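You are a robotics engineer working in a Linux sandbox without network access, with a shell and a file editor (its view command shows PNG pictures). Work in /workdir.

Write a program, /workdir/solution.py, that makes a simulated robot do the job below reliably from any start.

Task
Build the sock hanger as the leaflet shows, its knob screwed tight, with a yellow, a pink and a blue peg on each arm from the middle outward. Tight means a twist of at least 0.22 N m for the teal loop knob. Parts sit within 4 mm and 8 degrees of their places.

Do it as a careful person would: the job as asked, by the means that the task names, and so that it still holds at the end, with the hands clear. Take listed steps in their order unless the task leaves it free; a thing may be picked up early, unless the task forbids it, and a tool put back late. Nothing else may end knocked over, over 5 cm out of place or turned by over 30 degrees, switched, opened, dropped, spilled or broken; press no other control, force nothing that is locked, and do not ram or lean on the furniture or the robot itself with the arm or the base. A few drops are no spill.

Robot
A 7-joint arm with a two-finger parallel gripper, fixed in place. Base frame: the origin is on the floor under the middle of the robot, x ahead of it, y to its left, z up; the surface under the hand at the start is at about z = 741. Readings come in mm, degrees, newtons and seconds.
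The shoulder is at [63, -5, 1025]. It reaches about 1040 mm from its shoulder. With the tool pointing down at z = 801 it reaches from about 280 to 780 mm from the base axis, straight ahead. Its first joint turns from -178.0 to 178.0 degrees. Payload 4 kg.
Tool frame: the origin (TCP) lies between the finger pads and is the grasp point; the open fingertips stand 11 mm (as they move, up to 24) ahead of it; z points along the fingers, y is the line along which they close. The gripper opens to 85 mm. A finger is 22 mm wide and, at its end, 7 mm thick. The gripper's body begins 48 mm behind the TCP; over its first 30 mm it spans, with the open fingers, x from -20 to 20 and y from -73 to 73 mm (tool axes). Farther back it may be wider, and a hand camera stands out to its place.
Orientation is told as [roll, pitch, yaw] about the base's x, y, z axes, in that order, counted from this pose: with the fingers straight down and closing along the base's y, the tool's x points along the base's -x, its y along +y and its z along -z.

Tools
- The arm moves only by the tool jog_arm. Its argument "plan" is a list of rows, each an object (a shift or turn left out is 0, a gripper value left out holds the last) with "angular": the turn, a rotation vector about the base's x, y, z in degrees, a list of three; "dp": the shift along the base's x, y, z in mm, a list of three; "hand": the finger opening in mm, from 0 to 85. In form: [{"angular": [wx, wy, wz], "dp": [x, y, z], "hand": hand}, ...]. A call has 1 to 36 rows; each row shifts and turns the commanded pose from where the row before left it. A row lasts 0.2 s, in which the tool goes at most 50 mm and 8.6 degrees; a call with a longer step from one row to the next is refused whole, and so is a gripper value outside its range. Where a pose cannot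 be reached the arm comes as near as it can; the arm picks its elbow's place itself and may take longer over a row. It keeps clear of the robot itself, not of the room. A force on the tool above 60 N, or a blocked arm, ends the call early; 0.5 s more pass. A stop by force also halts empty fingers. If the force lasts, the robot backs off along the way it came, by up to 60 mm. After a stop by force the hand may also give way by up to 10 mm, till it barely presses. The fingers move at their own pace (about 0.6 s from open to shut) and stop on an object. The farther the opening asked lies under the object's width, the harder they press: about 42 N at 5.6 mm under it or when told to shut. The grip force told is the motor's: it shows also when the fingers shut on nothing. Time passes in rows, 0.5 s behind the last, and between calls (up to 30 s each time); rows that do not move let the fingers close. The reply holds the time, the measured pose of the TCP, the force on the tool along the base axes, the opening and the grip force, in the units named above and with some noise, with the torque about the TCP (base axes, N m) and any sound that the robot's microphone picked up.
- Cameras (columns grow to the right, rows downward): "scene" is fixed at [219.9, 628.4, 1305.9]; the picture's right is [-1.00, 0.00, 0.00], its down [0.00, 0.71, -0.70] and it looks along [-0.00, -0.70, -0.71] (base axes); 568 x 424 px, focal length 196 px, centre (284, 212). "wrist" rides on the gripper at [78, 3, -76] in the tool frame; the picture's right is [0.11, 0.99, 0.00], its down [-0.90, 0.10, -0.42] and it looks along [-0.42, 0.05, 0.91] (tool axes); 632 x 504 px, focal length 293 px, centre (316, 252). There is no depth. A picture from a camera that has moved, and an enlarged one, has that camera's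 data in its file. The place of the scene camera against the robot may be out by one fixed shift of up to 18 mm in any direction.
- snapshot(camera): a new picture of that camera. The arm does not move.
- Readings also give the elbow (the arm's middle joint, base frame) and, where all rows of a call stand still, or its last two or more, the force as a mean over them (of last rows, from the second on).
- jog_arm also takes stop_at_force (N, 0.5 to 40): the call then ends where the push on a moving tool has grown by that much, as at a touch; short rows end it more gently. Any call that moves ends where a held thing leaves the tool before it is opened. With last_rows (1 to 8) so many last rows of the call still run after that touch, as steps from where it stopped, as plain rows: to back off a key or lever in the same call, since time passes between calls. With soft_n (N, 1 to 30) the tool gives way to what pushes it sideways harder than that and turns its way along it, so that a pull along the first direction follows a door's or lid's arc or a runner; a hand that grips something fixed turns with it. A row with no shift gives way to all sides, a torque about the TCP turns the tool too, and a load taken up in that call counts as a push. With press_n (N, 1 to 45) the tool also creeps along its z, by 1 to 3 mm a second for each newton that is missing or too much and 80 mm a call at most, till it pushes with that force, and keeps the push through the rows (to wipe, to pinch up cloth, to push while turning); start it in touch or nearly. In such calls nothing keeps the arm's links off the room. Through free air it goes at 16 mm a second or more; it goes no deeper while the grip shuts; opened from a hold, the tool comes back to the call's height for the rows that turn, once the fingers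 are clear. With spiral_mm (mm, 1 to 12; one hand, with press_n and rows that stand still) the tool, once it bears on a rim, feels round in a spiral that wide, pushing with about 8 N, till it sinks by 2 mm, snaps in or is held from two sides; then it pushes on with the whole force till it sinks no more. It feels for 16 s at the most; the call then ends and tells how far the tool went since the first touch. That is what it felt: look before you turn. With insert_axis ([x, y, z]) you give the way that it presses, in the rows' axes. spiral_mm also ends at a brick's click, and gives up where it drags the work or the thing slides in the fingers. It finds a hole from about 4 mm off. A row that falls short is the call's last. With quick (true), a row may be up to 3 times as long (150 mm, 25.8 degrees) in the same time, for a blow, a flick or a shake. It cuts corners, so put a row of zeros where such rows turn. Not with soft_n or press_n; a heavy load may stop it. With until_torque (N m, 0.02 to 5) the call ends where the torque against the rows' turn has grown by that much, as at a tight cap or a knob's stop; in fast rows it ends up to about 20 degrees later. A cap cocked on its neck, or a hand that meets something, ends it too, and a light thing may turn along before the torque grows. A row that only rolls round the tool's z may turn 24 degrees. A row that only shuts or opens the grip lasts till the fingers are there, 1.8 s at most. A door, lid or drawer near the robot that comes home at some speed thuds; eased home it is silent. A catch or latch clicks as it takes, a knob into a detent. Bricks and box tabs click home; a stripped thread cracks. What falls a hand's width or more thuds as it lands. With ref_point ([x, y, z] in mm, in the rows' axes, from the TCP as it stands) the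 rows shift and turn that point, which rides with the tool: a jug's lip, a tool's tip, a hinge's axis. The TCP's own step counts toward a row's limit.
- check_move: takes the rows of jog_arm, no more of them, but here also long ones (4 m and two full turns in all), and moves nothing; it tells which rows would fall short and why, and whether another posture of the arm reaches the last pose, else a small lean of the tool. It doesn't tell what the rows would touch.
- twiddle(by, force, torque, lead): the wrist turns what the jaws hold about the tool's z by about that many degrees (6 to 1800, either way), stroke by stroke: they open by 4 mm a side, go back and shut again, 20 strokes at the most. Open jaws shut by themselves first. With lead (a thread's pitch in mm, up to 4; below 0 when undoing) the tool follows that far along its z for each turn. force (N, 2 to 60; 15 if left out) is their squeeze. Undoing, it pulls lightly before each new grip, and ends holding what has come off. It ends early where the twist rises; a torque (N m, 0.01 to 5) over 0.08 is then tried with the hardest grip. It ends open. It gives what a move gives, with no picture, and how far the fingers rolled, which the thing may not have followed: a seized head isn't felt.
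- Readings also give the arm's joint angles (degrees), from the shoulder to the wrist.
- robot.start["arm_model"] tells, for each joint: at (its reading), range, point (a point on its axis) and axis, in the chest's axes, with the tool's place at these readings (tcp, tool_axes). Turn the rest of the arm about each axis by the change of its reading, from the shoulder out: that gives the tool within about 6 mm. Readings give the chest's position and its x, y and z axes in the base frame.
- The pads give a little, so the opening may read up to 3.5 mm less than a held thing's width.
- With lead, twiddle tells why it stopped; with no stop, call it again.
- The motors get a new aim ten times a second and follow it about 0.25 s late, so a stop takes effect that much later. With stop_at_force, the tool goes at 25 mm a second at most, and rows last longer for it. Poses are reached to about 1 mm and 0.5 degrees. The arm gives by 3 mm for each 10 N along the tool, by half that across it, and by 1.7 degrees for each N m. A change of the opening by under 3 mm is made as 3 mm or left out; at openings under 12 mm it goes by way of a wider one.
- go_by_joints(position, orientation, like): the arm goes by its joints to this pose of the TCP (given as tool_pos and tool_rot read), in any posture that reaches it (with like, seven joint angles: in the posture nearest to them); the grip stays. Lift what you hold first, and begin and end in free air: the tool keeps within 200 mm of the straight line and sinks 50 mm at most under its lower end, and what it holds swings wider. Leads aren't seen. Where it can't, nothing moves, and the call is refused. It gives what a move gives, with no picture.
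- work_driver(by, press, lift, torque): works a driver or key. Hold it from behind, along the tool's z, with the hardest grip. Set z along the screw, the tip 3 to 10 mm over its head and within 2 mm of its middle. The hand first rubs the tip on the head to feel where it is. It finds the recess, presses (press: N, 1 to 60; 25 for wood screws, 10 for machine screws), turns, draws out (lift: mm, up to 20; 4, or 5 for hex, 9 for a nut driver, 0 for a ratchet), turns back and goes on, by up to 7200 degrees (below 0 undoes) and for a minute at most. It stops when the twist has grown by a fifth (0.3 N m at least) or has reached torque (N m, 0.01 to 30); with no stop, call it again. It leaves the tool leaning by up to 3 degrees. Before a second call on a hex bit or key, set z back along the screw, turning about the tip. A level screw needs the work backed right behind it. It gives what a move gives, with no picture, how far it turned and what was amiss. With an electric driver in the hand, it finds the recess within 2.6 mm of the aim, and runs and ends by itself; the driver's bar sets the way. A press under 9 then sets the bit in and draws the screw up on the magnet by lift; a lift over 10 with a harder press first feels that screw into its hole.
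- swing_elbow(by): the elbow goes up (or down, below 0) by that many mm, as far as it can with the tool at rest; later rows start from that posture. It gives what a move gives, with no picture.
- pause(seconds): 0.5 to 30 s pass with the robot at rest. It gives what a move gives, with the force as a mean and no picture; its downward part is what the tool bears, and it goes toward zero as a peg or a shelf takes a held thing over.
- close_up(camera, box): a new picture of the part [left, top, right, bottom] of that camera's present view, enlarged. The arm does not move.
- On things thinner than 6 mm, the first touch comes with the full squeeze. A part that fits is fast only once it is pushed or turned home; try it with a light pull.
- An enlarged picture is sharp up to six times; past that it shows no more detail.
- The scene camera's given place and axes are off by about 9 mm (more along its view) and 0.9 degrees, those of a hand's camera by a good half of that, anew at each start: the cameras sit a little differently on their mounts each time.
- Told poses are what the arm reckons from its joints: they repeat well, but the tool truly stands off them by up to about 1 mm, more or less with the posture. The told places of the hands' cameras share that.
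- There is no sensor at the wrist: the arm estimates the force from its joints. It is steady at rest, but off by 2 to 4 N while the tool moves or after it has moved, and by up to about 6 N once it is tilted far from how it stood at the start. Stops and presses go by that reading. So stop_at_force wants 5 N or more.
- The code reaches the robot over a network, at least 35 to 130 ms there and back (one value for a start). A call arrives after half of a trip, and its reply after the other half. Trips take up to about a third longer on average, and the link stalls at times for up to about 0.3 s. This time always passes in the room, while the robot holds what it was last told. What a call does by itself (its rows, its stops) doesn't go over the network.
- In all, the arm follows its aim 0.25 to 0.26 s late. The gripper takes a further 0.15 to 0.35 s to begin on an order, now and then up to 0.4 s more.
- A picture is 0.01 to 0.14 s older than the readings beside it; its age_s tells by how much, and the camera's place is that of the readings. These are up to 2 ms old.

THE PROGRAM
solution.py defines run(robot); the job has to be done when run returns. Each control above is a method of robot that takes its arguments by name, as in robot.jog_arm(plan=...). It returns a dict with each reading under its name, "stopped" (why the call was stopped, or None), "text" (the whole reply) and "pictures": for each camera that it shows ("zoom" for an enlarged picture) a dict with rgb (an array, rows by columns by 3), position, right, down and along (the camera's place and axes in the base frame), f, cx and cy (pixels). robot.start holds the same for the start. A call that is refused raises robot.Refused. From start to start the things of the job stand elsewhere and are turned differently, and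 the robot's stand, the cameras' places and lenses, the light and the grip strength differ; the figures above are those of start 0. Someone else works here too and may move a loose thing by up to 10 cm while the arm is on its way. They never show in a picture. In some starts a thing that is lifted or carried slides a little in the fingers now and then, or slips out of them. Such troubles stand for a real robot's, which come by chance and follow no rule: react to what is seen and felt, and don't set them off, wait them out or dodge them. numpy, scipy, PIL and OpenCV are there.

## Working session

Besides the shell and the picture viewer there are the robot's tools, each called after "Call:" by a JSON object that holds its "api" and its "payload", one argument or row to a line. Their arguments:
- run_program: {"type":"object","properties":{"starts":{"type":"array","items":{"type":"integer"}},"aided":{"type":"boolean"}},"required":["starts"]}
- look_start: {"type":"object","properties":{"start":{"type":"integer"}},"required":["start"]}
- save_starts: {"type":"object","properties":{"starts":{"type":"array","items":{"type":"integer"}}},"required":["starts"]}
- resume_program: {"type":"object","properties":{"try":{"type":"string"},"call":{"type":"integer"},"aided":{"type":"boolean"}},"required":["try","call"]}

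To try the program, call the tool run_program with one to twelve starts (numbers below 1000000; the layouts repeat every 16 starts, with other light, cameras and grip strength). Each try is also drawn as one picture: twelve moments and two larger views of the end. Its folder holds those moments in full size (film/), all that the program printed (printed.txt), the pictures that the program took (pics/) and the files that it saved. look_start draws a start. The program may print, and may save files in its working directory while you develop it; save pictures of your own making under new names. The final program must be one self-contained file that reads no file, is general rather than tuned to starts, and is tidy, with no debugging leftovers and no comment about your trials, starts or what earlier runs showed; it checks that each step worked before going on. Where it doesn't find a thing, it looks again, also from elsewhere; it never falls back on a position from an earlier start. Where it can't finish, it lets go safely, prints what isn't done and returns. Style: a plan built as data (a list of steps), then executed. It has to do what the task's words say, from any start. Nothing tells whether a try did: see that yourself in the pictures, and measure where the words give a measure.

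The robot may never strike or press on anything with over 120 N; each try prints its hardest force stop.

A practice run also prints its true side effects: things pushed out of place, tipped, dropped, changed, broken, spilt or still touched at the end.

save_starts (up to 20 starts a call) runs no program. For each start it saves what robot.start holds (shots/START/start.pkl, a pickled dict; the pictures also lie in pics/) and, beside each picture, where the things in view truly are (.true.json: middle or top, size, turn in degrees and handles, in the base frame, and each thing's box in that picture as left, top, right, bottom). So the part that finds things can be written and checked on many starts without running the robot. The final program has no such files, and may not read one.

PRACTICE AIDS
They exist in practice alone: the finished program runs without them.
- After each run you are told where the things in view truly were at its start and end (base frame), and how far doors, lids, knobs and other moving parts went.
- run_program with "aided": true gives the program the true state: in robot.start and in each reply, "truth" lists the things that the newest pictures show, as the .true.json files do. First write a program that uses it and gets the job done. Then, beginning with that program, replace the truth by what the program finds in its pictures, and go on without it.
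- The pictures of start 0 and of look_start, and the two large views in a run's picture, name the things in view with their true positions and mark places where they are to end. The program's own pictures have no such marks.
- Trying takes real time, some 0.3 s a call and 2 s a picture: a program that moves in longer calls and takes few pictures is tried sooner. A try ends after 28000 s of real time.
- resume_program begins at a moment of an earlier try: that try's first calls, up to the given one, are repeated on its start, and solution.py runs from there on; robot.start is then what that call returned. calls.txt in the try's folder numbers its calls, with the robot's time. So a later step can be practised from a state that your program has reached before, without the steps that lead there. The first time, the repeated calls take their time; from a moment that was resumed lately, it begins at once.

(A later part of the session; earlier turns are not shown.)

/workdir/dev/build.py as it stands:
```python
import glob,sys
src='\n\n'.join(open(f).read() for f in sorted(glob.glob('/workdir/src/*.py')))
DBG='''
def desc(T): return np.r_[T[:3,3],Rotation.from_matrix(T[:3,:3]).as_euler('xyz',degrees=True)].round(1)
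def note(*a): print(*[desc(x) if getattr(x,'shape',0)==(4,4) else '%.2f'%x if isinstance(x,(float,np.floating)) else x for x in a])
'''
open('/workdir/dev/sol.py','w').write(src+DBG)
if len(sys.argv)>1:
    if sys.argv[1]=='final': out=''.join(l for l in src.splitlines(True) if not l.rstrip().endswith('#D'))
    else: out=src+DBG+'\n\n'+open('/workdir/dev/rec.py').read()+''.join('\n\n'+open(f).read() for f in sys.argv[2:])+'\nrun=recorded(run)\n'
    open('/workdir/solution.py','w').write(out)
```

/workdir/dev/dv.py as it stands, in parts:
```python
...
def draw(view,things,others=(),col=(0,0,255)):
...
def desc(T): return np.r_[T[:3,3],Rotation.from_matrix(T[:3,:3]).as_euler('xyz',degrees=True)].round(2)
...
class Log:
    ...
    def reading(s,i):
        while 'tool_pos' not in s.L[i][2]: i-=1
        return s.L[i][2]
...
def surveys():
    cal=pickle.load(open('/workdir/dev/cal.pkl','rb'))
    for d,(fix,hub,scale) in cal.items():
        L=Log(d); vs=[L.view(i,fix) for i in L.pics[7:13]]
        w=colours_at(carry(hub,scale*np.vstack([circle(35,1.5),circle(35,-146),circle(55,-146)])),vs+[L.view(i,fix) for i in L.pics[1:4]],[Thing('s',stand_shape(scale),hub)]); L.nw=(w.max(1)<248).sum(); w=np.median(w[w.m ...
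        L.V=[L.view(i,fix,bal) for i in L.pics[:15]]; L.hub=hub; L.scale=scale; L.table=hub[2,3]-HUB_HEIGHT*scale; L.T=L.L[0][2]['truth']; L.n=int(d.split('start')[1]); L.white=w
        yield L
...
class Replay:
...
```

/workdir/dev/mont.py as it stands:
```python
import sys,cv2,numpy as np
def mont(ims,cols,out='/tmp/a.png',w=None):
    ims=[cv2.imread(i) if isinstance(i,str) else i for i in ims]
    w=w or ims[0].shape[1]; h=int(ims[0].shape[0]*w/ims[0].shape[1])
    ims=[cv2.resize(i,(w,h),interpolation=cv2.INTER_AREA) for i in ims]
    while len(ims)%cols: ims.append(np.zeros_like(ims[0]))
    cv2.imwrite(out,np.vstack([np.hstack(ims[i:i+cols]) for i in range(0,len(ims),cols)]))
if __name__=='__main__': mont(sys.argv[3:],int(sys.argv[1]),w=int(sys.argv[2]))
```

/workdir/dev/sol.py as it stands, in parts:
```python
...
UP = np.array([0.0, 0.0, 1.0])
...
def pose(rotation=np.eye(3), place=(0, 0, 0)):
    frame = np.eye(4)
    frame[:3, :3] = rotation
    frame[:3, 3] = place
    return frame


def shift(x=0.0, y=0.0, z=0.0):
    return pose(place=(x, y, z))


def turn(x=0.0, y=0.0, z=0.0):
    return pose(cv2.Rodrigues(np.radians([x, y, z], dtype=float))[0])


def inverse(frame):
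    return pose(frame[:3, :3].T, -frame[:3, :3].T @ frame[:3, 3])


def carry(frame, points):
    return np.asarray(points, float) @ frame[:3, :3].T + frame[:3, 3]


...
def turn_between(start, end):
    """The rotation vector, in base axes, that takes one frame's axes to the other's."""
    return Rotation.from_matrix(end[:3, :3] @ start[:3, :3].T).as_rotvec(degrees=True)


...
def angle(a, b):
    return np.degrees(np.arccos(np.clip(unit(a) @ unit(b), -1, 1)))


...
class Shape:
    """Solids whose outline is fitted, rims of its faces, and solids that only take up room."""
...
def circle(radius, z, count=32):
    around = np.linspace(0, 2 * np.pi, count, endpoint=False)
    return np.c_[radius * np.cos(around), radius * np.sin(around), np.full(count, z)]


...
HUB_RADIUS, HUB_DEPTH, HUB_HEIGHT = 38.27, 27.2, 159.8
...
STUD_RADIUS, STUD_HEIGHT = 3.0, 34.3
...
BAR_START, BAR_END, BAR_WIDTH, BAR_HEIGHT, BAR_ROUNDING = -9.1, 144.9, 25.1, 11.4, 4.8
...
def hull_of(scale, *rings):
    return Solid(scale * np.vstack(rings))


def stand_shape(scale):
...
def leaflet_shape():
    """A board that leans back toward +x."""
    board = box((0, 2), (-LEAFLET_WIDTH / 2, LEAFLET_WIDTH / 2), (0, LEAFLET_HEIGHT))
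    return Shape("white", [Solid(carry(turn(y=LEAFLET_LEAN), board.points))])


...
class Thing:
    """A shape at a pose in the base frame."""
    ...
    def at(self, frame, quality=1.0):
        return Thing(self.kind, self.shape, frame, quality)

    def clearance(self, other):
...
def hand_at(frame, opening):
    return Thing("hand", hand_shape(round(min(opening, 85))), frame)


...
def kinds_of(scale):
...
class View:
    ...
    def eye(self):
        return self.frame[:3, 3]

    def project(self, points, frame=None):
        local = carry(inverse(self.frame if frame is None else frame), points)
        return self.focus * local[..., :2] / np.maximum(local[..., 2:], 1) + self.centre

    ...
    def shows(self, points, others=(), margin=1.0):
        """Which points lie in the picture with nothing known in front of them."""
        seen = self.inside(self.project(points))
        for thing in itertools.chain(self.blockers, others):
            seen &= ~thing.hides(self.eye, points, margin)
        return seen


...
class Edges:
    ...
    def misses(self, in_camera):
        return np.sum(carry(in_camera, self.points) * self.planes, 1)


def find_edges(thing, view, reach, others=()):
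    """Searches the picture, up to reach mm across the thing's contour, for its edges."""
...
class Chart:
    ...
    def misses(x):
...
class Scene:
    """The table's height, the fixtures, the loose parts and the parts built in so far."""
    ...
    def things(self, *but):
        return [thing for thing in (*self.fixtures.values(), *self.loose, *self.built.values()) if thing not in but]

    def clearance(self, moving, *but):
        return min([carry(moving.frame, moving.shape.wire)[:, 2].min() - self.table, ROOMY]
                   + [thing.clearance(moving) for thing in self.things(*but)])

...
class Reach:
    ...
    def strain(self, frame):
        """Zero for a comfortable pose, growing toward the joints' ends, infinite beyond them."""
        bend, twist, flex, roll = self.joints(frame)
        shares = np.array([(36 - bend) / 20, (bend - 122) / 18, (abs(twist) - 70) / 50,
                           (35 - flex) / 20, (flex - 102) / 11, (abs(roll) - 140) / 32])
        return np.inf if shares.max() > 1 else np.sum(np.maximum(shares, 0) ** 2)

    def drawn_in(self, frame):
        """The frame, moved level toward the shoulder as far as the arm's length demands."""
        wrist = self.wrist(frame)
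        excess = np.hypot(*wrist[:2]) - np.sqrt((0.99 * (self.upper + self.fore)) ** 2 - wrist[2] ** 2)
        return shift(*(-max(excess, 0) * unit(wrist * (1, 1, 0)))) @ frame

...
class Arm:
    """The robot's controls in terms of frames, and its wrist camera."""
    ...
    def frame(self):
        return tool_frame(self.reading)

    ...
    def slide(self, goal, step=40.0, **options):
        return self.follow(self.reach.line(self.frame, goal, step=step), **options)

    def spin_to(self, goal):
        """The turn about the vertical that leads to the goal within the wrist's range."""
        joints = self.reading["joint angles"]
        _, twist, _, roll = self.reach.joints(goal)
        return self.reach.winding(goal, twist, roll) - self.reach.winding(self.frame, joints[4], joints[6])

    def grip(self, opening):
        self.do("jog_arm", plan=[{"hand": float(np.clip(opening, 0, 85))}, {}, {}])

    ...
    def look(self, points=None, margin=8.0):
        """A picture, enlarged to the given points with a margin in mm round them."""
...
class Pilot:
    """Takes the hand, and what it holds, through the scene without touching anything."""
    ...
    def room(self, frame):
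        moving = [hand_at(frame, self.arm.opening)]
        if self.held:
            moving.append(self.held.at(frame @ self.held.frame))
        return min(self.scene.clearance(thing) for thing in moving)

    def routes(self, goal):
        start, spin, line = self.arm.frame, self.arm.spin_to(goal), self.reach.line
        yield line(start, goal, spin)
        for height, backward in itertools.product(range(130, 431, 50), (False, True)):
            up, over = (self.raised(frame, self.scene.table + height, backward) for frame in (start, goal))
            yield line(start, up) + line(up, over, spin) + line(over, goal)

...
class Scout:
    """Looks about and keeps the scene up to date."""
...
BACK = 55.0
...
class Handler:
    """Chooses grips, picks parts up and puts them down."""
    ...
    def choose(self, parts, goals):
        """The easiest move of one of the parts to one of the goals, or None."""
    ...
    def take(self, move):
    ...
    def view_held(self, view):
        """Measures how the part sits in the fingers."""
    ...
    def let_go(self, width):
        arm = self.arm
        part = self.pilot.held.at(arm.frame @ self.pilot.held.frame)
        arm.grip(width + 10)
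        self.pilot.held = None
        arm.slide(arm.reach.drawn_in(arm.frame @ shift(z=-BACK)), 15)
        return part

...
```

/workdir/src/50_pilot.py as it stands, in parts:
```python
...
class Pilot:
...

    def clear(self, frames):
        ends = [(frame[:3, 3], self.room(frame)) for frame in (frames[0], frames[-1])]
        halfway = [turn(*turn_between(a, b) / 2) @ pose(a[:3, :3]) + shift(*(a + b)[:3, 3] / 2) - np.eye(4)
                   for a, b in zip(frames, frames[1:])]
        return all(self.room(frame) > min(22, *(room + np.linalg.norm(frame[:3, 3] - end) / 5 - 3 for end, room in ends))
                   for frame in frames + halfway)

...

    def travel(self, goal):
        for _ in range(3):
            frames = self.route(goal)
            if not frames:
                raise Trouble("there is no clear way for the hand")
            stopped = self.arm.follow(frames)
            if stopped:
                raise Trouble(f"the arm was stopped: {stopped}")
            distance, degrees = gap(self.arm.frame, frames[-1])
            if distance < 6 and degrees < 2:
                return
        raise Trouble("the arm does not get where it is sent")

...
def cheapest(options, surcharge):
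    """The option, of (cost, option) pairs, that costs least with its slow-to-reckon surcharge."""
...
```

```bash
cd /workdir && cat dev/dv.py dev/rec.py && ls runs && cat runs/011_start9/out.txt | tail -40 && ls runs/011_start9 && tail -12 runs/011_start9/calls.txt | cut -c1-250
```

```text
import sys,pickle,glob,json,os
sys.path.insert(0,'/workdir/dev')
os.system('python3 /workdir/dev/build.py')
import sol
from sol import *
from mont import mont
np.set_printoptions(linewidth=200,suppress=True,precision=2)
def draw(view,things,others=(),col=(0,0,255)):
    im=np.clip(view.rgb[:,:,::-1],0,255).astype(np.uint8).copy()
    for t in things:
        eye=carry(inverse(t.frame),view.eye); per=view.focus/np.linalg.norm(eye-t.shape.middle)
        p,a,o=contour(t.shape,eye,max(.5,5/per)); P=carry(t.frame,p); k=view.shows(P,others)
        for u,kk in zip(view.project(P),k):
            if abs(u).max()<3000: cv2.circle(im,(int(u[0]*16),int(u[1]*16)),14,col if kk else (255,128,0),-1,cv2.LINE_AA,4)
        u=view.project(t.middle)
        if abs(u).max()<3000: cv2.putText(im,'%.2f'%t.quality,(int(u[0]),int(u[1])),0,.5,(255,255,255),1)
    return im
def desc(T): return np.r_[T[:3,3],Rotation.from_matrix(T[:3,:3]).as_euler('xyz',degrees=True)].round(2)
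def toolof(r): return pose(Rotation.from_euler('xyz',r['tool_rot'],degrees=True).as_matrix()@np.diag([-1.,1,-1]),r['tool_pos'])
from scipy.spatial import cKDTree
def fit_dims(names,cases,rounds=4,reach=1.0,verbose=True):
    """cases: (make(), frame, views)"""
    x0=np.array([getattr(sol,n) for n in names],float); x=x0.copy(); frames=[c[1] for c in cases]
    def setp(x):
        for n,v in zip(names,x): setattr(sol,n,float(v))
    for it in range(rounds):
        setp(x); H=np.eye(len(x))/4; g=(x-x0)/4; allr=[]
        for ci,(make,_,views) in enumerate(cases):
            t=fit(Thing('x',make(),frames[ci]),views,reach=1.5); frames[ci]=t.frame
            obs=[]
            for v in views:
                e=find_edges(t,v,reach if it<rounds-1 else reach/2); C=carry(inverse(v.frame)@t.frame,e.points); C=C-e.planes*(C*e.planes).sum(1)[:,None]; k=e.weights>.5; obs.append(C[k]/C[k,2:])
            def res(shape,m):
                out=[]
                for k,(v,o) in enumerate(zip(views,obs)):
                    F=shift(*(m[3+3*k:6+3*k] if k else (0,0,0)))@t.frame@nudge(m); M=inverse(v.frame)@F
                    p,a,_=contour(shape,inverse(M)[:3,3],.25); C=carry(M,p); A=a@M[:3,:3].T
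                    j=cKDTree(C[:,:2]/C[:,2:]).query(o[:,:2])[1]; out.append(((o*C[j,2:]-C[j])*A[j]).sum(1))
                return np.concatenate(out)
            n=3+3*len(views); sh=make(); r=res(sh,np.zeros(n)); allr.append(r)
            Jp=np.array([(res(sh,.02*np.eye(n)[i])-r)/.02 for i in range(n)]).T; Jx=[]
            for i in range(len(x)):
                setp(x+.02*np.eye(len(x))[i]); Jx.append((res(make(),np.zeros(n))-r)/.02)
            setp(x); Jx=np.array(Jx).T
            tol=[.5,.3,.15,.1,.1,.1,.1][it]
            w=(1/(1+(r/tol)**2)**2/.2**2)*(abs(Jx).max(1)<3)*(abs(Jp).max(1)<4)
            Hp=Jp.T@(Jp*w[:,None])+np.diag(np.r_[np.full(6,.01),np.full(n-6,1/.09)]); B=Jx.T@(Jp*w[:,None])
            H+=Jx.T@(Jx*w[:,None])-B@np.linalg.solve(Hp,B.T); g+=Jx.T@(r*w)-B@np.linalg.solve(Hp,Jp.T@(r*w))
        x=x-np.linalg.solve(H,g)
    setp(x); sd=np.sqrt(np.diag(np.linalg.inv(H)))
    print(', '.join('%s=%.2f(%.2f)'%a for a in zip(names,x,sd)),'| med',np.median(abs(np.concatenate(allr))).round(3))
    return [fit(Thing('x',c[0](),f),c[2],reach=1) for c,f in zip(cases,frames)]
class Log:
    def __init__(s,d):
        if isinstance(d,int): d=glob.glob('/workdir/runs/%03d_*'%d)[0]
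        s.d=d; s.L=pickle.load(open(d+'/log.pkl','rb')); s.files={}
        fs=sorted(glob.glob(d+'/pics/*.png'),key=lambda f:int(os.path.basename(f).split('_')[0]))
        fs=[f for f in fs if not os.path.basename(f).startswith('000_')]
        s.pics=[i for i,(n,kw,r) in enumerate(s.L) if i and r['pictures']]
        s.files=dict(zip(s.pics,fs))
    def pic(s,i):
        p=dict(list(s.L[i][2]['pictures'].values())[0]); p['rgb']=cv2.imread(s.files[i])[:,:,::-1].copy(); return p
    def reading(s,i):
        while 'tool_pos' not in s.L[i][2]: i-=1
        return s.L[i][2]
    def view(s,i,fix=np.eye(4),bal=(1,1,1)):
        v=View(s.pic(i),fix,bal); r=s.reading(i); v.tool=toolof(r); v.blockers=[Thing('fingers',finger_shape(round(r['opening'])),v.tool)]; return v
def surveys():
    cal=pickle.load(open('/workdir/dev/cal.pkl','rb'))
    for d,(fix,hub,scale) in cal.items():
        L=Log(d); vs=[L.view(i,fix) for i in L.pics[7:13]]
        w=colours_at(carry(hub,scale*np.vstack([circle(35,1.5),circle(35,-146),circle(55,-146)])),vs+[L.view(i,fix) for i in L.pics[1:4]],[Thing('s',stand_shape(scale),hub)]); L.nw=(w.max(1)<248).sum(); w=np.median(w[w.max(1)<248],0); bal=w.mean()/w
        L.V=[L.view(i,fix,bal) for i in L.pics[:15]]; L.hub=hub; L.scale=scale; L.table=hub[2,3]-HUB_HEIGHT*scale; L.T=L.L[0][2]['truth']; L.n=int(d.split('start')[1]); L.white=w
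        yield L
class End(BaseException): pass
class Replay:
    class Refused(Exception): pass
    def __init__(s,d,stop=None): s.log=Log(d); s.i=0; s.start=s.log.L[0][2]; s.stop=stop or len(s.log.L)-1
    def __getattr__(s,name):
        def call(**kw):
            s.i+=1
            if s.i>s.stop or s.log.L[s.i][0]!=name: raise End(s.i)
            r=dict(s.log.L[s.i][2])
            if 'refused' in r: raise s.Refused(r['refused'])
            if r['pictures']: r['pictures']={list(r['pictures'])[0]:s.log.pic(s.i)}
            return r
        return call
def hsv(c): return cv2.cvtColor(np.float32(c).reshape(1,-1,3),cv2.COLOR_RGB2HSV)[0]*[1,100,1]
def recorded(run):
    import pickle,traceback,time,builtins
    class Rec:
        def __init__(s,robot): s._r=robot; s.start=robot.start; s.Refused=robot.Refused; s.log=[('start',{},s._strip(robot.start))]; s.truth=robot.start.get('truth')
        def _strip(s,r):
            r=dict(r); r['pictures']={k:{kk:vv for kk,vv in v.items() if kk!='rgb'} for k,v in r.get('pictures',{}).items()}; return r
        def __getattr__(s,name):
            def call(**kw):
                try: r=getattr(s._r,name)(**kw)
                except s.Refused as e:
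                    s.log.append((name,kw,{'refused':str(e),'pictures':{}})); raise
                s.log.append((name,kw,s._strip(r)))
                if r.get('truth'): s.truth=r['truth']
                if len(s.log)%50==0: pickle.dump(s.log,open('log.pkl','wb'))
                return r
            return call
    def wrapped(robot):
        rec=Rec(robot); out=open('out.txt','w')
        def pr(*a,**k): builtins.print('[%d]'%(len(rec.log)-1),*a,file=out,flush=True)
        globals()['print']=pr; globals()['REC']=rec
        np.set_printoptions(linewidth=200,suppress=True,precision=2)
        try: run(rec)
        except Exception: pr('CRASH',traceback.format_exc()); builtins.print('CRASH')
        finally: pickle.dump(rec.log,open('log.pkl','wb'))
    return wrapped
002_start1
003_start9
005_start6
006_start0
007_start0
008_start0
008_start1
008_start2
008_start3
008_start4
008_start5
008_start6
008_start7
009_start11
009_start12
009_start14
009_start9
010_start0
010_start12
010_start5
011_start0
011_start9
[142]   at 15.75 [-0.1 -0.  15.9 -0.1 -0.1 -0. ] [-0.9 -0.3 -0.6] None None
[143]   at 3 [-0.2  0.1  2.6  0.2  0.3 -0.1] [-1.2 -1.2 -0.6] None None
[144]   at 0 [-0.3  0.2  2.   0.2  0.   0.2] [-2.6 -0.9  3.1] None None
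[147]   result [-0.4  0.6  2.9  0.3 -0.2  0.1] 0.94 0.00 [ 0.3 -0.1  0.8 -0.3  0.1 -0.1]
[147] take knob [ 729.1  450.6  741.3    1.5    0.3 -130.7] grip [  3.4  -3.4  29.3 180.   24.  -45. ] 34.02 0.28 10
[148] there is no clear way for the hand
[153] take knob [729.4 450.3 740.6  -3.2  -0.5  43.3] grip [ -4.2   2.4  29.3 180.  -24.  -30. ] 34.02 0.28 10
[154] CRASH Traceback (most recent call last):
  File "solution.py", line 1379, in run
    try: fitin('knob',stand,shift(z=s*STUD_HEIGHT),0,'knob',True)
         ~~~~~^^^^^^^^^^^^^^^^^^^^^^^^^^^^^^^^^^^^^^^^^^^^^^^^^^^
  File "solution.py", line 1361, in fitin
    drop=H.drop(m); H.take(m); seat=m.goal
                    ~~~~~~^^^
  File "solution.py", line 1284, in take
    self.pilot.travel(arm.reach.drawn_in(part.frame @ grip.frame @ shift(z=-BACK)))
    ~~~~~~~~~~~~~~~~~^^^^^^^^^^^^^^^^^^^^^^^^^^^^^^^^^^^^^^^^^^^^^^^^^^^^^^^^^^^^^^
  File "solution.py", line 1038, in travel
    raise Trouble("there is no clear way for the hand")
<run_path>.Trouble: there is no clear way for the hand

During handling of the above exception, another exception occurred:

Traceback (most recent call last):
  File "solution.py", line 1345, in wrapped
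    try: run(rec)
         ~~~^^^^^
  File "solution.py", line 1382, in run
    fitin('knob',stand,shift(z=s*STUD_HEIGHT),0,'knob',True)
    ~~~~~^^^^^^^^^^^^^^^^^^^^^^^^^^^^^^^^^^^^^^^^^^^^^^^^^^^
  File "solution.py", line 1361, in fitin
    drop=H.drop(m); H.take(m); seat=m.goal
                    ~~~~~~^^^
  File "solution.py", line 1284, in take
    self.pilot.travel(arm.reach.drawn_in(part.frame @ grip.frame @ shift(z=-BACK)))
    ~~~~~~~~~~~~~~~~~^^^^^^^^^^^^^^^^^^^^^^^^^^^^^^^^^^^^^^^^^^^^^^^^^^^^^^^^^^^^^^
  File "solution.py", line 1038, in travel
    raise Trouble("there is no clear way for the hand")
<run_path>.Trouble: there is no clear way for the hand

calls.txt
film
film.png
log.pkl
out.txt
pics
printed.txt
solution.py
state116.pkl
state139.pkl
state45.pkl
state69.pkl
state93.pkl
143 252.5 s jog_arm
144 253.7 s jog_arm
145 255.3 s jog_arm
146 257.1 s jog_arm
147 257.1 s close_up
148 259.0 s jog_arm
149 260.9 s jog_arm
150 265.1 s jog_arm
151 265.2 s close_up
152 268.3 s jog_arm
153 268.4 s close_up
154 272.3 s jog_arm
```

View /workdir/start0/pics/000_wrist.png

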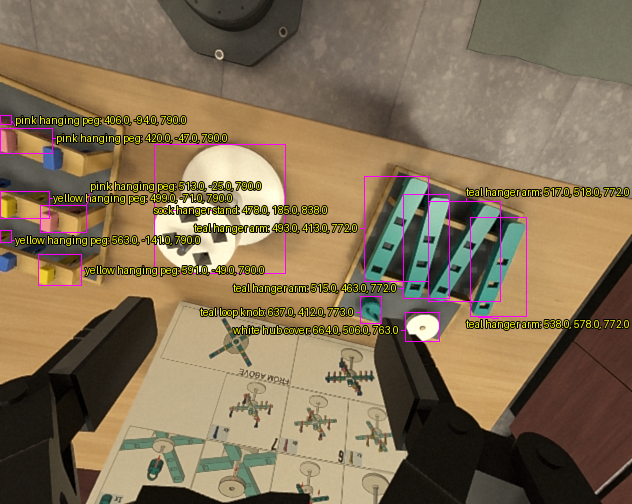

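```bash
cd /workdir && cat > dev/t11.py <<'EOF'
from dv import *
L=Log('runs/011_start9')
fix,bal,s,table,(fx,lo,bu),held=pickle.load(open('runs/011_start9/state139.pkl','rb'))
R=Replay('runs/011_start9'); arm=Arm(R); arm.reading=L.L[148][2]; arm.fix=fix
sc=Scene(); sc.table=table; sc.scale=s; sc.kinds=kinds_of(s)
def mk(k,f): return Thing(k,stand_shape(s) if k=='stand' else leaflet_shape() if k=='leaflet' else sc.kinds[k].shape,f)
sc.fixtures={n:mk(k,f) for n,k,f in fx}; sc.loose=[mk(k,f) for n,k,f in lo]; sc.built={n:mk(k,f) for n,k,f in bu}
P=Pilot(arm,sc); H=Handler(Scout(P))
m=H.choose([t for t in sc.loose if t.kind=='knob'],[sc.fixtures['stand'].frame@shift(z=35)@turn(z=a) for a in range(0,360,15)])
goal=arm.reach.drawn_in(m.part.frame@m.grip.frame@shift(z=-BACK))
print(desc(arm.frame),desc(goal),P.room(arm.frame),P.room(goal),arm.spin_to(goal),arm.opening)
for fr in P.routes(goal):
    fr=[arm.reach.drawn_in(f) for f in fr]
    print([int(P.room(f)) for f in fr])
print([(t.kind,round(t.clearance(hand_at(goal,arm.opening)))) for t in sc.things()])
print(desc(sc.fixtures['leaflet'].frame))
EOF
python3 dev/t11.py
```

```text
[ 576.7  216.4  974.5 -179.9  -35.7  -57. ] [ 700.21  449.72  820.25 -179.01   25.25 -175.29] 25.0 18.037583938127682 241.45293060249054 54.5
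[25, 23, 19, 14, 10, 7, 4, 1, -2, -4, -5, -5, -5, -4, -2, 0, 1, 2, 4, 3, 1, 0, -4, -5, -3, -5, -4, -5, -6, -3, 1, 6, 10, 13, 18]
[25, 25, 24, 21, 18, 14, 12, 10, 8, 5, 3, 0, -1, -3, -4, -4, -4, -4, -3, -3, -3, -5, -5, -4, 0, 1, 0, -2, -1, 3, 9, 13, 12, 15, 18, 22, 16, 18]
[25, 25, 25, 21, 17, 15, 13, 11, 9, 6, 4, 2, 0, -1, -3, -2, 0, 0, 2, 3, 3, 1, 0, -1, -1, 1, 3, 0, -2, 0, 3, 8, 14, 14, 15, 19, 15, 18]
[25, 25, 25, 25, 21, 19, 18, 17, 16, 16, 14, 13, 11, 10, 9, 7, 6, 5, 3, 2, 2, 1, 0, 0, 0, 3, 5, 10, 17, 23, 25, 25, 25, 25, 25, 25, 25, 19, 18]
[25, 25, 25, 24, 21, 21, 21, 20, 19, 18, 17, 16, 15, 13, 12, 12, 11, 10, 11, 10, 9, 8, 7, 4, 3, 1, 0, 4, 5, 10, 16, 23, 25, 25, 25, 25, 24, 16, 18]
[25, 25, 25, 25, 25, 24, 24, 24, 25, 25, 25, 25, 25, 25, 25, 24, 25, 25, 25, 25, 25, 25, 25, 25, 25, 25, 25, 25, 25, 25, 25, 25, 25, 25, 25, 25, 25, 25, 20, 18]
[25, 25, 25, 25, 25, 25, 25, 25, 25, 25, 25, 25, 25, 25, 25, 25, 25, 25, 25, 25, 25, 25, 25, 25, 25, 25, 25, 25, 25, 25, 25, 25, 25, 25, 25, 25, 25, 25, 18, 18]
[25, 25, 25, 25, 25, 25, 25, 25, 25, 25, 25, 25, 25, 25, 25, 25, 25, 25, 25, 25, 25, 25, 25, 25, 25, 25, 25, 25, 25, 25, 25, 25, 25, 25, 25, 25, 25, 25, 25, 21, 18]
[25, 25, 25, 25, 25, 25, 25, 25, 25, 25, 25, 25, 25, 25, 25, 25, 25, 25, 25, 25, 25, 25, 25, 25, 25, 25, 25, 25, 25, 25, 25, 25, 25, 25, 25, 25, 25, 25, 25, 25, 24, 16, 18]
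[25, 25, 25, 25, 25, 25, 25, 25, 25, 25, 25, 25, 25, 25, 25, 25, 25, 25, 25, 25, 25, 25, 25, 25, 25, 25, 25, 25, 25, 25, 25, 25, 25, 25, 25, 25, 25, 25, 25, 25, 25, 25, 25, 19, 18]
[25, 25, 25, 25, 25, 25, 25, 25, 25, 25, 25, 25, 25, 25, 25, 25, 25, 25, 25, 25, 25, 25, 25, 25, 25, 25, 25, 25, 25, 25, 25, 25, 25, 25, 25, 25, 25, 25, 25, 25, 25, 25, 25, 17, 18]
[25, 25, 25, 25, 25, 25, 25, 25, 25, 25, 25, 25, 25, 25, 25, 25, 25, 25, 25, 25, 25, 25, 25, 25, 25, 25, 25, 25, 25, 25, 25, 25, 25, 25, 25, 25, 25, 25, 25, 25, 25, 25, 25, 25, 25, 18, 18]
[25, 25, 25, 25, 25, 25, 25, 25, 25, 25, 25, 25, 25, 25, 25, 25, 25, 25, 25, 25, 25, 25, 25, 25, 25, 25, 25, 25, 25, 25, 25, 25, 25, 25, 25, 25, 25, 25, 25, 25, 25, 25, 25, 25, 25, 25, 24, 17, 18]
[25, 25, 25, 25, 25, 25, 25, 25, 25, 25, 25, 25, 25, 25, 25, 25, 25, 25, 25, 25, 25, 25, 25, 25, 25, 25, 25, 25, 25, 25, 25, 25, 25, 25, 25, 25, 25, 25, 25, 25, 25, 25, 25, 25, 25, 25, 24, 17, 18]
[25, 25, 25, 25, 25, 25, 25, 25, 25, 25, 25, 25, 25, 25, 25, 25, 25, 25, 25, 25, 25, 25, 25, 25, 25, 25, 25, 25, 25, 25, 25, 25, 25, 25, 25, 25, 25, 25, 25, 25, 25, 25, 25, 25, 25, 25, 25, 25, 25, 17, 18]
[('stand', 25), ('leaflet', 25), ('rack', 25), ('tray', 25), ('yellow peg', 25), ('pink peg', 25), ('pink peg', 25), ('blue peg', 25), ('blue peg', 25), ('blue peg', 25), ('yellow peg', 25), ('pink peg', 25), ('pink peg', 25), ('yellow peg', 25), ('blue peg', 25), ('yellow peg', 25), ('knob', 21), ('arm', 18), ('arm', 25), ('arm', 25), ('arm', 25)]
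[856.88 199.09 731.62  -0.11   0.08  -2.15]
```

```bash
cd /workdir && python3 - <<'EOF'
import re
p='src/50_pilot.py'; s=open(p).read()
a=s.index('    def clear(self, frames):'); b=s.index('    def travel(self, goal):')
s=s[:a]+'''    def risk(self, frames):
        """Zero for a way that is easy on the joints and keeps well clear, infinite for one that may touch."""
        frames = [self.arm.frame] + frames
        ends = [(frame[:3, 3], self.room(frame)) for frame in (frames[0], frames[-1])]
        halfway = [turn(*turn_between(a, b) / 2) @ pose(a[:3, :3]) + shift(*(a + b)[:3, 3] / 2) - np.eye(4)
                   for a, b in zip(frames, frames[1:])]
        squeeze = 0
        for frame in frames + halfway:
            room = self.room(frame)
            needed, wished = (min(most, *(there - 2 + slope * np.linalg.norm(frame[:3, 3] - end) for end, there in ends))
                              for most, slope in ((7, 0.03), (22, 0.2)))
            if room < needed:
                return np.inf
            squeeze = max(squeeze, wished - room)
        return squeeze / 8 + 2 * any(self.reach.strain(frame) == np.inf for frame in frames[3:])

    def route(self, goal):
        return cheapest([(rank / 10, [self.reach.drawn_in(frame) for frame in frames])
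                         for rank, frames in enumerate(self.routes(goal))], self.risk)

'''+s[b:]
open(p,'w').write(s)
EOF
cat >> dev/rec.py <<'EOF'

def save_state(scout,tag=''):
    import pickle
    arm,scene,pilot=scout.arm,scout.scene,scout.pilot
    pickle.dump((arm.fix,arm.balance,scene.scale,scene.table,[[(k,t.kind,t.frame) for k,t in d] for d in (scene.fixtures.items(),enumerate(scene.loose),scene.built.items())],pilot.held and (pilot.held.kind,pilot.held.frame)),open('state%d.pkl'%(len(REC.log)-1),'wb')); note('SAVED',tag)
def restore(robot,d,call):
    import pickle
    d='/workdir/runs/'+d; first=pickle.load(open(d+'/log.pkl','rb'))[0][2]
    r=robot.pause(seconds=.5); robot.start={**first,**r,'arm_model':first['arm_model']}; robot.log[0]=('start',{},robot.start)
    arm=Arm(robot); sc=Scene(); pilot=Pilot(arm,sc); scout=Scout(pilot)
    arm.fix,arm.balance,s,sc.table,(fx,lo,bu),held=pickle.load(open(d+'/state%d.pkl'%call,'rb')); sc.scale=s; sc.kinds=kinds_of(s)
    def mk(k,f): return Thing(k,stand_shape(s) if k=='stand' else leaflet_shape() if k=='leaflet' else sc.kinds[k].shape,f)
    sc.fixtures={n:mk(k,f) for n,k,f in fx}; sc.loose=[mk(k,f) for n,k,f in lo]; sc.built={n:mk(k,f) for n,k,f in bu}
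    pilot.held=held and mk(*held)
    return scout
def truth(*names):
    for t in REC.truth or ():
        if any(n in t['name'] for n in names): note('   TRUTH',{k:v for k,v in t.items() if k not in('box','boxes')})
EOF
cat > dev/x_knob.py <<'EOF'
def run(robot):
    scout=restore(robot,'011_start9',139); pilot,arm,scene=scout.pilot,scout.arm,scout.scene; H=Handler(scout); s=scene.scale
    stand=scene.fixtures['stand']; scene.built['cover']=pilot.held.at(stand.frame@shift(z=s*BAR_HEIGHT+2)); pilot.held=None
    kn=[t for t in scene.loose if t.kind=='knob']
    m=H.choose(kn,[stand.frame@shift(z=s*STUD_HEIGHT)@turn(z=a) for a in range(0,360,15)]); H.take(m); seat=m.goal
    tool=lambda h:shift(z=h)@seat@inverse(pilot.held.frame)
    pilot.travel(tool(30)); arm.slide(tool(12))
    for k in range(2):
        v=arm.look(np.vstack([carry(arm.frame@pilot.held.frame,pilot.held.shape.points),scene.built['cover'].points])); H.view_held(v); truth('knob','stand','cover')
        arm.slide(tool(7-4*k),5)
    save_state(scout)
    for h in (1,-1,-3,-5,-7,-9,-11,-13):
        st=arm.slide(tool(h),5,stop_at_force=8); e=inverse(seat)@arm.frame@pilot.held.frame; note('  at',h,e,arm.force,st and st[:70],arm.reading.get('sound'))
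        if e[2,3]-h>1.5: break
    save_state(scout,'on stud')
    arm.look(scene.built['cover'].points,40); truth('knob','stand','cover')
    arm.grip(m.grip.width+6); robot.pause(seconds=2); arm.look(scene.built['cover'].points,40); truth('knob')
    p=H.let_go(m.grip.width); scene.built['knob']=p; arm.look(scene.built['cover'].points,40); truth('knob')
    save_state(scout,'released')
EOF
python3 dev/build.py dev dev/x_knob.py; python3 -c "
import pickle;L=pickle.load(open('/workdir/runs/011_start9/log.pkl','rb'));print(L[147][2]['truth'][:3]);print(L[144][2].keys())"
```

```text
[{'name': 'sock hanger stand', 'centre': [598.0, 186.0, 832.0], 'size': [150.0, 150.0, 202.0], 'yaw': 33.0, 'tilt': 0, 'foot_top_z': [731.0, 933.0]}, {'name': 'teal hanger arm', 'centre': [690.0, 167.0, 889.0], 'size': [160.0, 26.0, 36.0], 'yaw': -12.0, 'tilt': 2, 'foot_top_z': [868.0, 910.0]}, {'name': 'teal hanger arm', 'centre': [505.0, 205.0, 889.0], 'size': [160.0, 26.0, 36.0], 'yaw': 168.0, 'tilt': 2, 'foot_top_z': [868.0, 910.0]}]
dict_keys(['stopped', 'text', 'time', 'tool_pos', 'tool_rot', 'ft_force', 'mean force', 'wrist_torque', 'opening', 'grasp_force', 'joint angles', 'elbow', "joints allow a turn about the tool's z of", 'chest position', 'chest axes', 'truth', 'pictures'])
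```

Call:
{"api": "resume_program", "payload": {
  "try": "011_start9",
  "call": 146,
  "aided": true
}}

```text
start 9: the program ran to its end; ended at 251 s after 5 calls; force stops 0; side effects: none; picture: runs/012_start9/film.png
truly, at the start (base frame, mm): sock hanger stand middle [545.0, 180.0, 829.0], turned 30.0 degrees; teal hanger arm middle [582.0, 606.0, 745.0], turned -10.0 degrees; teal hanger arm middle [541.0, 536.0, 762.0], turned -6.0 degrees; teal hanger arm middle [526.0, 482.0, 762.0], turned -17.0 degrees; teal hanger arm middle [522.0, 403.0, 757.0], turned 1.0 degrees; white hub cover middle [680.0, 510.0, 753.0], turned 0.0 degrees; teal loop knob middle [661.0, 411.0, 763.0], turned 48.0 degrees; yellow hanging peg middle [729.0, -46.0, 780.0], turned 97.0 degrees; yellow hanging peg middle [585.0, -139.0, 780.0], turned -65.0 degrees; yellow hanging peg middle [636.0, -23.0, 780.0], turned -83.0 degrees; yellow hanging peg middle [701.0, 47.0, 780.0], turned 105.0 degrees; pink hanging peg middle [557.0, -46.0, 780.0], turned 97.0 degrees; pink hanging peg middle [742.0, -92.0, 780.0], turned 106.0 degrees; pink hanging peg middle [571.0, -92.0, 780.0], turned -71.0 degrees; pink hanging peg middle [623.0, 24.0, 780.0], turned 106.0 degrees; blue hanging peg middle [664.0, -116.0, 780.0], turned 106.0 degrees
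truly, at the end (base frame, mm): sock hanger stand middle [545.0, 180.0, 829.0], turned 30.0 degrees; teal hanger arm middle [582.0, 606.0, 745.0], turned -10.0 degrees; teal hanger arm middle [541.0, 536.0, 762.0], turned -6.0 degrees; teal hanger arm middle [525.0, 482.0, 762.0], turned -17.0 degrees; teal hanger arm middle [519.0, 398.0, 763.0], turned 4.0 degrees; white hub cover middle [680.0, 510.0, 753.0], turned 0.0 degrees; teal loop knob middle [661.0, 411.0, 763.0], turned 48.0 degrees; yellow hanging peg middle [585.0, -139.0, 780.0], turned -65.0 degrees; pink hanging peg middle [557.0, -46.0, 780.0], turned 97.0 degrees; pink hanging peg middle [571.0, -92.0, 780.0], turned -71.0 degrees; blue hanging peg middle [543.0, 0.0, 780.0], turned 115.0 degrees; hanger arm board middle [572.0, 491.0, 749.0], turned -106.0 degrees; sock hanger leaflet middle [963.0, 131.0, 864.0], turned -98.0 degrees
CRASH
```

```bash
cd /workdir && ls runs/012_start9 runs/012_start9/pics; cat runs/012_start9/out.txt; cat runs/012_start9/printed.txt | cut -c1-600; head -5 runs/012_start9/calls.txt; tail -8 runs/012_start9/calls.txt; cat runs/011_start9/printed.txt | cut -c1-600; python3 -c "
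import pickle
for d in ('003_start9','009_start9','011_start9'):
    try:
        L=pickle.load(open('/workdir/runs/%s/log.pkl'%d,'rb'));print(d,L[0][2]['tool_pos'],[(t['name'],t['centre'],t['size']) for t in L[0][2]['truth'][:3]])
    except Exception as e: print(d,e)"
```

```text
runs/012_start9:
calls.txt
film
film.png
log.pkl
out.txt
pics
printed.txt
solution.py

runs/012_start9/pics:
176_wrist.json
176_wrist.png
179_zoom.json
179_zoom.png
[2] take knob [ 729.1  450.6  741.3    1.5    0.3 -130.7] grip [  3.4  -3.4  29.3 180.   24.  -45. ] 34.02 0.28 10
[5]   seen [0. 0. 0. 0. 0. 0.] 0.00
[5] CRASH Traceback (most recent call last):
  File "solution.py", line 1346, in wrapped
    try: run(rec)
         ~~~^^^^^
  File "solution.py", line 1374, in run
    m=H.choose(kn,[stand.frame@shift(z=s*STUD_HEIGHT)@turn(z=a) for a in range(0,360,15)]); H.take(m); seat=m.goal
                                                                                            ~~~~~~^^^
  File "solution.py", line 1289, in take
    raise Trouble(f"the {part.kind} is no longer where it was")
<run_path>.Trouble: the knob is no longer where it was

CRASH
1 0.1 s snapshot
2 1.3 s jog_arm
3 4.7 s jog_arm
4 4.7 s close_up
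5 6.9 s jog_arm
144 240.2 s jog_arm
145 242.2 s jog_arm
146 244.0 s jog_arm
147 245.1 s pause
148 245.1 s snapshot
149 247.0 s jog_arm
150 251.0 s jog_arm
151 251.0 s close_up
CRASH
003_start9 [Errno 2] No such file or directory: '/workdir/runs/003_start9/log.pkl'
009_start9 [466.6, 145.0, 1046.7] [('sock hanger stand', [545.0, 180.0, 829.0], [145.0, 145.0, 195.0]), ('teal hanger arm', [582.0, 606.0, 745.0], [154.0, 25.0, 35.0]), ('teal hanger arm', [541.0, 536.0, 762.0], [154.0, 25.0, 35.0])]
011_start9 [475.4, 112.9, 1048.4] [('sock hanger stand', [598.0, 186.0, 832.0], [150.0, 150.0, 202.0]), ('teal hanger arm', [593.0, 634.0, 744.0], [160.0, 26.0, 36.0]), ('teal hanger arm', [581.0, 530.0, 763.0], [160.0, 26.0, 36.0])]
```

View /workdir/runs/012_start9/film.png

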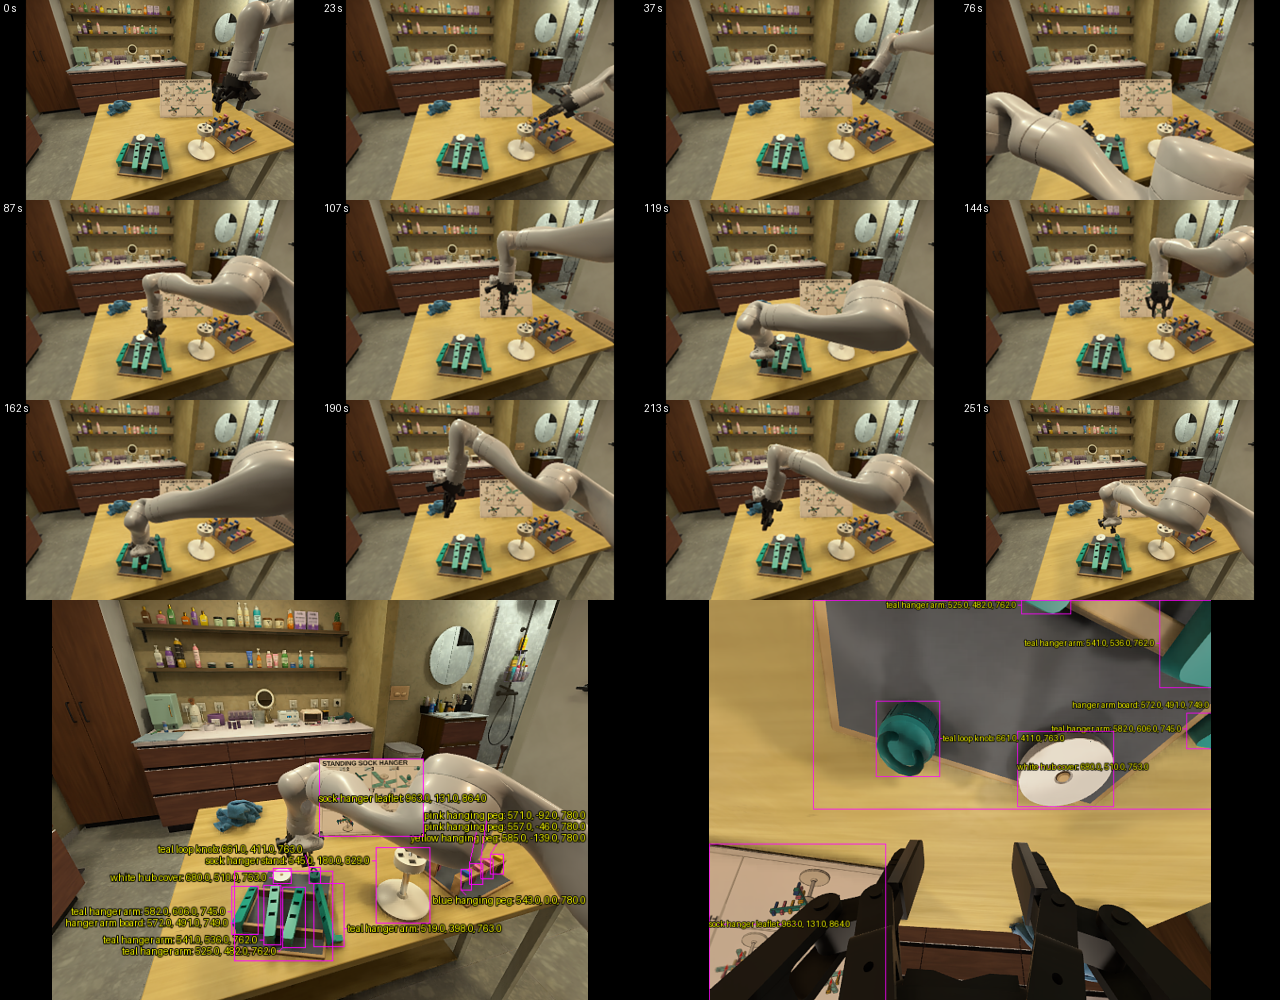

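```bash
cd /workdir && cat > dev/t12.py <<'EOF'
from dv import *
sol.POLE_RADIUS=11.; sol.FOOT_CHAMFER=1.5
def foot_shape(scale):
    S=sol
    return Shape("white",[hull_of(scale,circle(S.FOOT_RADIUS,-HUB_HEIGHT,48),circle(S.FOOT_RADIUS,S.FOOT_HEIGHT-S.FOOT_CHAMFER-HUB_HEIGHT,48),circle(S.FOOT_RADIUS-S.FOOT_CHAMFER,S.FOOT_HEIGHT-HUB_HEIGHT,48))])
ims=[]
for L in surveys():
    if L.n not in (0,3,5): continue
    st=Thing('s',stand_shape(L.scale),L.hub); st.shape.extras.pop()
    ft=Thing('f',foot_shape(L.scale),L.hub)
    vs=[v for v in L.V if v.shows(ft.points,[st]).mean()>.7]
    vs.sort(key=lambda v:-angle(v.eye-ft.middle,UP))
    for v in (vs[0],vs[-1]):
        im=draw(v,[ft],[st]); p=v.project(np.vstack([ft.points,st.points])); a=np.maximum(p.min(0)-15,0).astype(int); b=(p.max(0)+15).astype(int); n=max(b-a)
        c=np.zeros((n,n,3),np.uint8); x=im[a[1]:a[1]+n,a[0]:a[0]+n]; c[:x.shape[0],:x.shape[1]]=x; ims.append(cv2.resize(c,(500,500),interpolation=cv2.INTER_CUBIC))
mont(ims,3,'/tmp/m.png',500)
EOF
python3 dev/t12.py; cat dev/mont.py
```

```text
import sys,cv2,numpy as np
def mont(ims,cols,out='/tmp/a.png',w=None):
    ims=[cv2.imread(i) if isinstance(i,str) else i for i in ims]
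    w=w or ims[0].shape[1]; h=int(ims[0].shape[0]*w/ims[0].shape[1])
    ims=[cv2.resize(i,(w,h),interpolation=cv2.INTER_AREA) for i in ims]
    while len(ims)%cols: ims.append(np.zeros_like(ims[0]))
    cv2.imwrite(out,np.vstack([np.hstack(ims[i:i+cols]) for i in range(0,len(ims),cols)]))
if __name__=='__main__': mont(sys.argv[3:],int(sys.argv[1]),w=int(sys.argv[2]))
```

View /tmp/m.png

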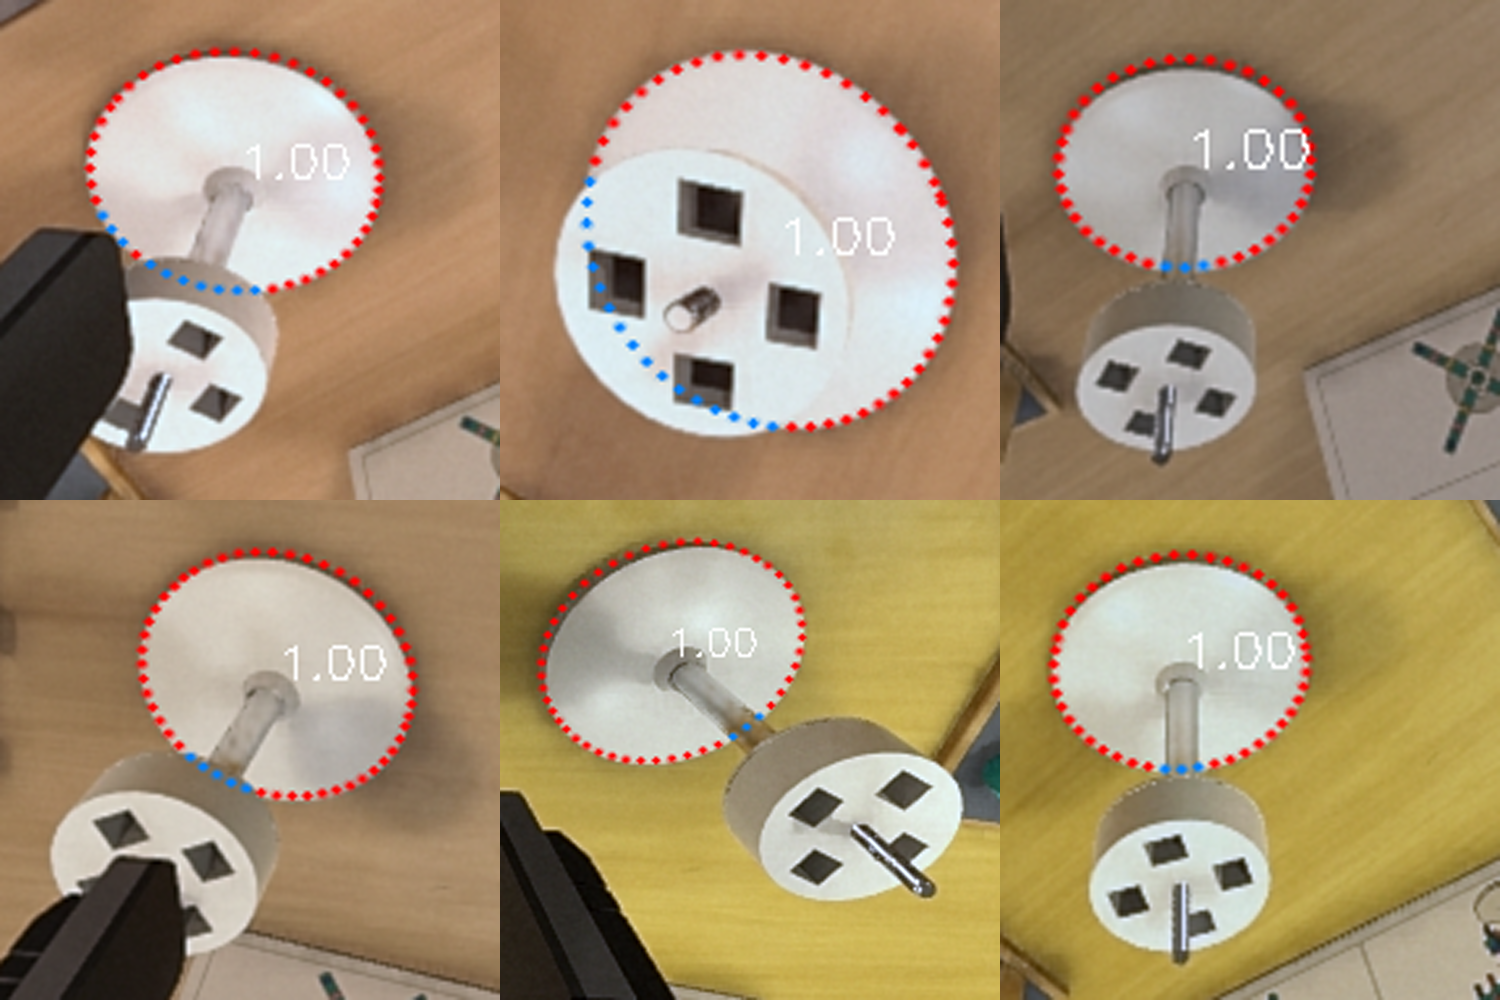

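```bash
cd /workdir && cat > dev/t12.py <<'EOF'
from dv import *
for L in surveys():
    st=Thing('s',stand_shape(L.scale),L.hub); st.shape.extras.pop()
    ft=Thing('f',Shape('white',[hull_of(L.scale,circle(71.5,0,64),circle(71.5,-.1,64))]),L.hub@shift(z=L.scale*(10-HUB_HEIGHT)))
    vs=[v for v in L.V if v.shows(ft.points,[st]).mean()>.4]
    E=[find_edges(ft,v,3,[st]) for v in vs]
    def r(x): return np.concatenate([e.weights*e.misses(inverse(v.frame)@ft.frame@shift(*x[:3])@np.diag([x[3],x[3],1,1])) for e,v in zip(E,vs)])
    x=least_squares(r,[0,0,0,1],loss='cauchy',f_scale=.4).x; print(L.n,len(vs),x[:2],10+x[2]/L.scale,71.5*x[3],np.median(abs(r(x))))
EOF
python3 dev/t12.py
```

```text
0 7 [0.27 0.18] 9.281873578019722 72.64915007983338 0.14545126797301844
1 7 [0.23 0.3 ] 11.832888845728904 72.14460975894563 0.15744645414752867
2 7 [-0.04 -0.31] 11.347579164456196 72.26360491325339 0.11768351649006092
3 7 [ 0.16 -0.13] 11.472978340547192 72.20758149814274 0.1291343501700597
4 9 [-0.31 -0.06] 10.949177757167977 72.3695052128896 0.2291690793952066
5 7 [-0.02 -0.34] 10.419929448437838 72.4162992762169 0.09945400188546571
6 8 [ 0.09 -0.24] 10.907465659543476 72.38575325054721 0.26250472874374964
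7 9 [ 0.28 -0.16] 11.218742255567541 72.43194552213345 0.25919008546486566
9 8 [-0.16 -0.51] 11.10449267096644 72.39714975007381 0.28700647054606243
11 7 [-0.26  0.13] 12.698844892004534 71.954839252168 0.13022492772216765
12 8 [-0.48 -0.01] 12.469473780287847 72.14031365855273 0.17645978979678034
14 7 [-0.35 -0.18] 10.697767193284932 72.41222163235312 0.27309206140994036
```

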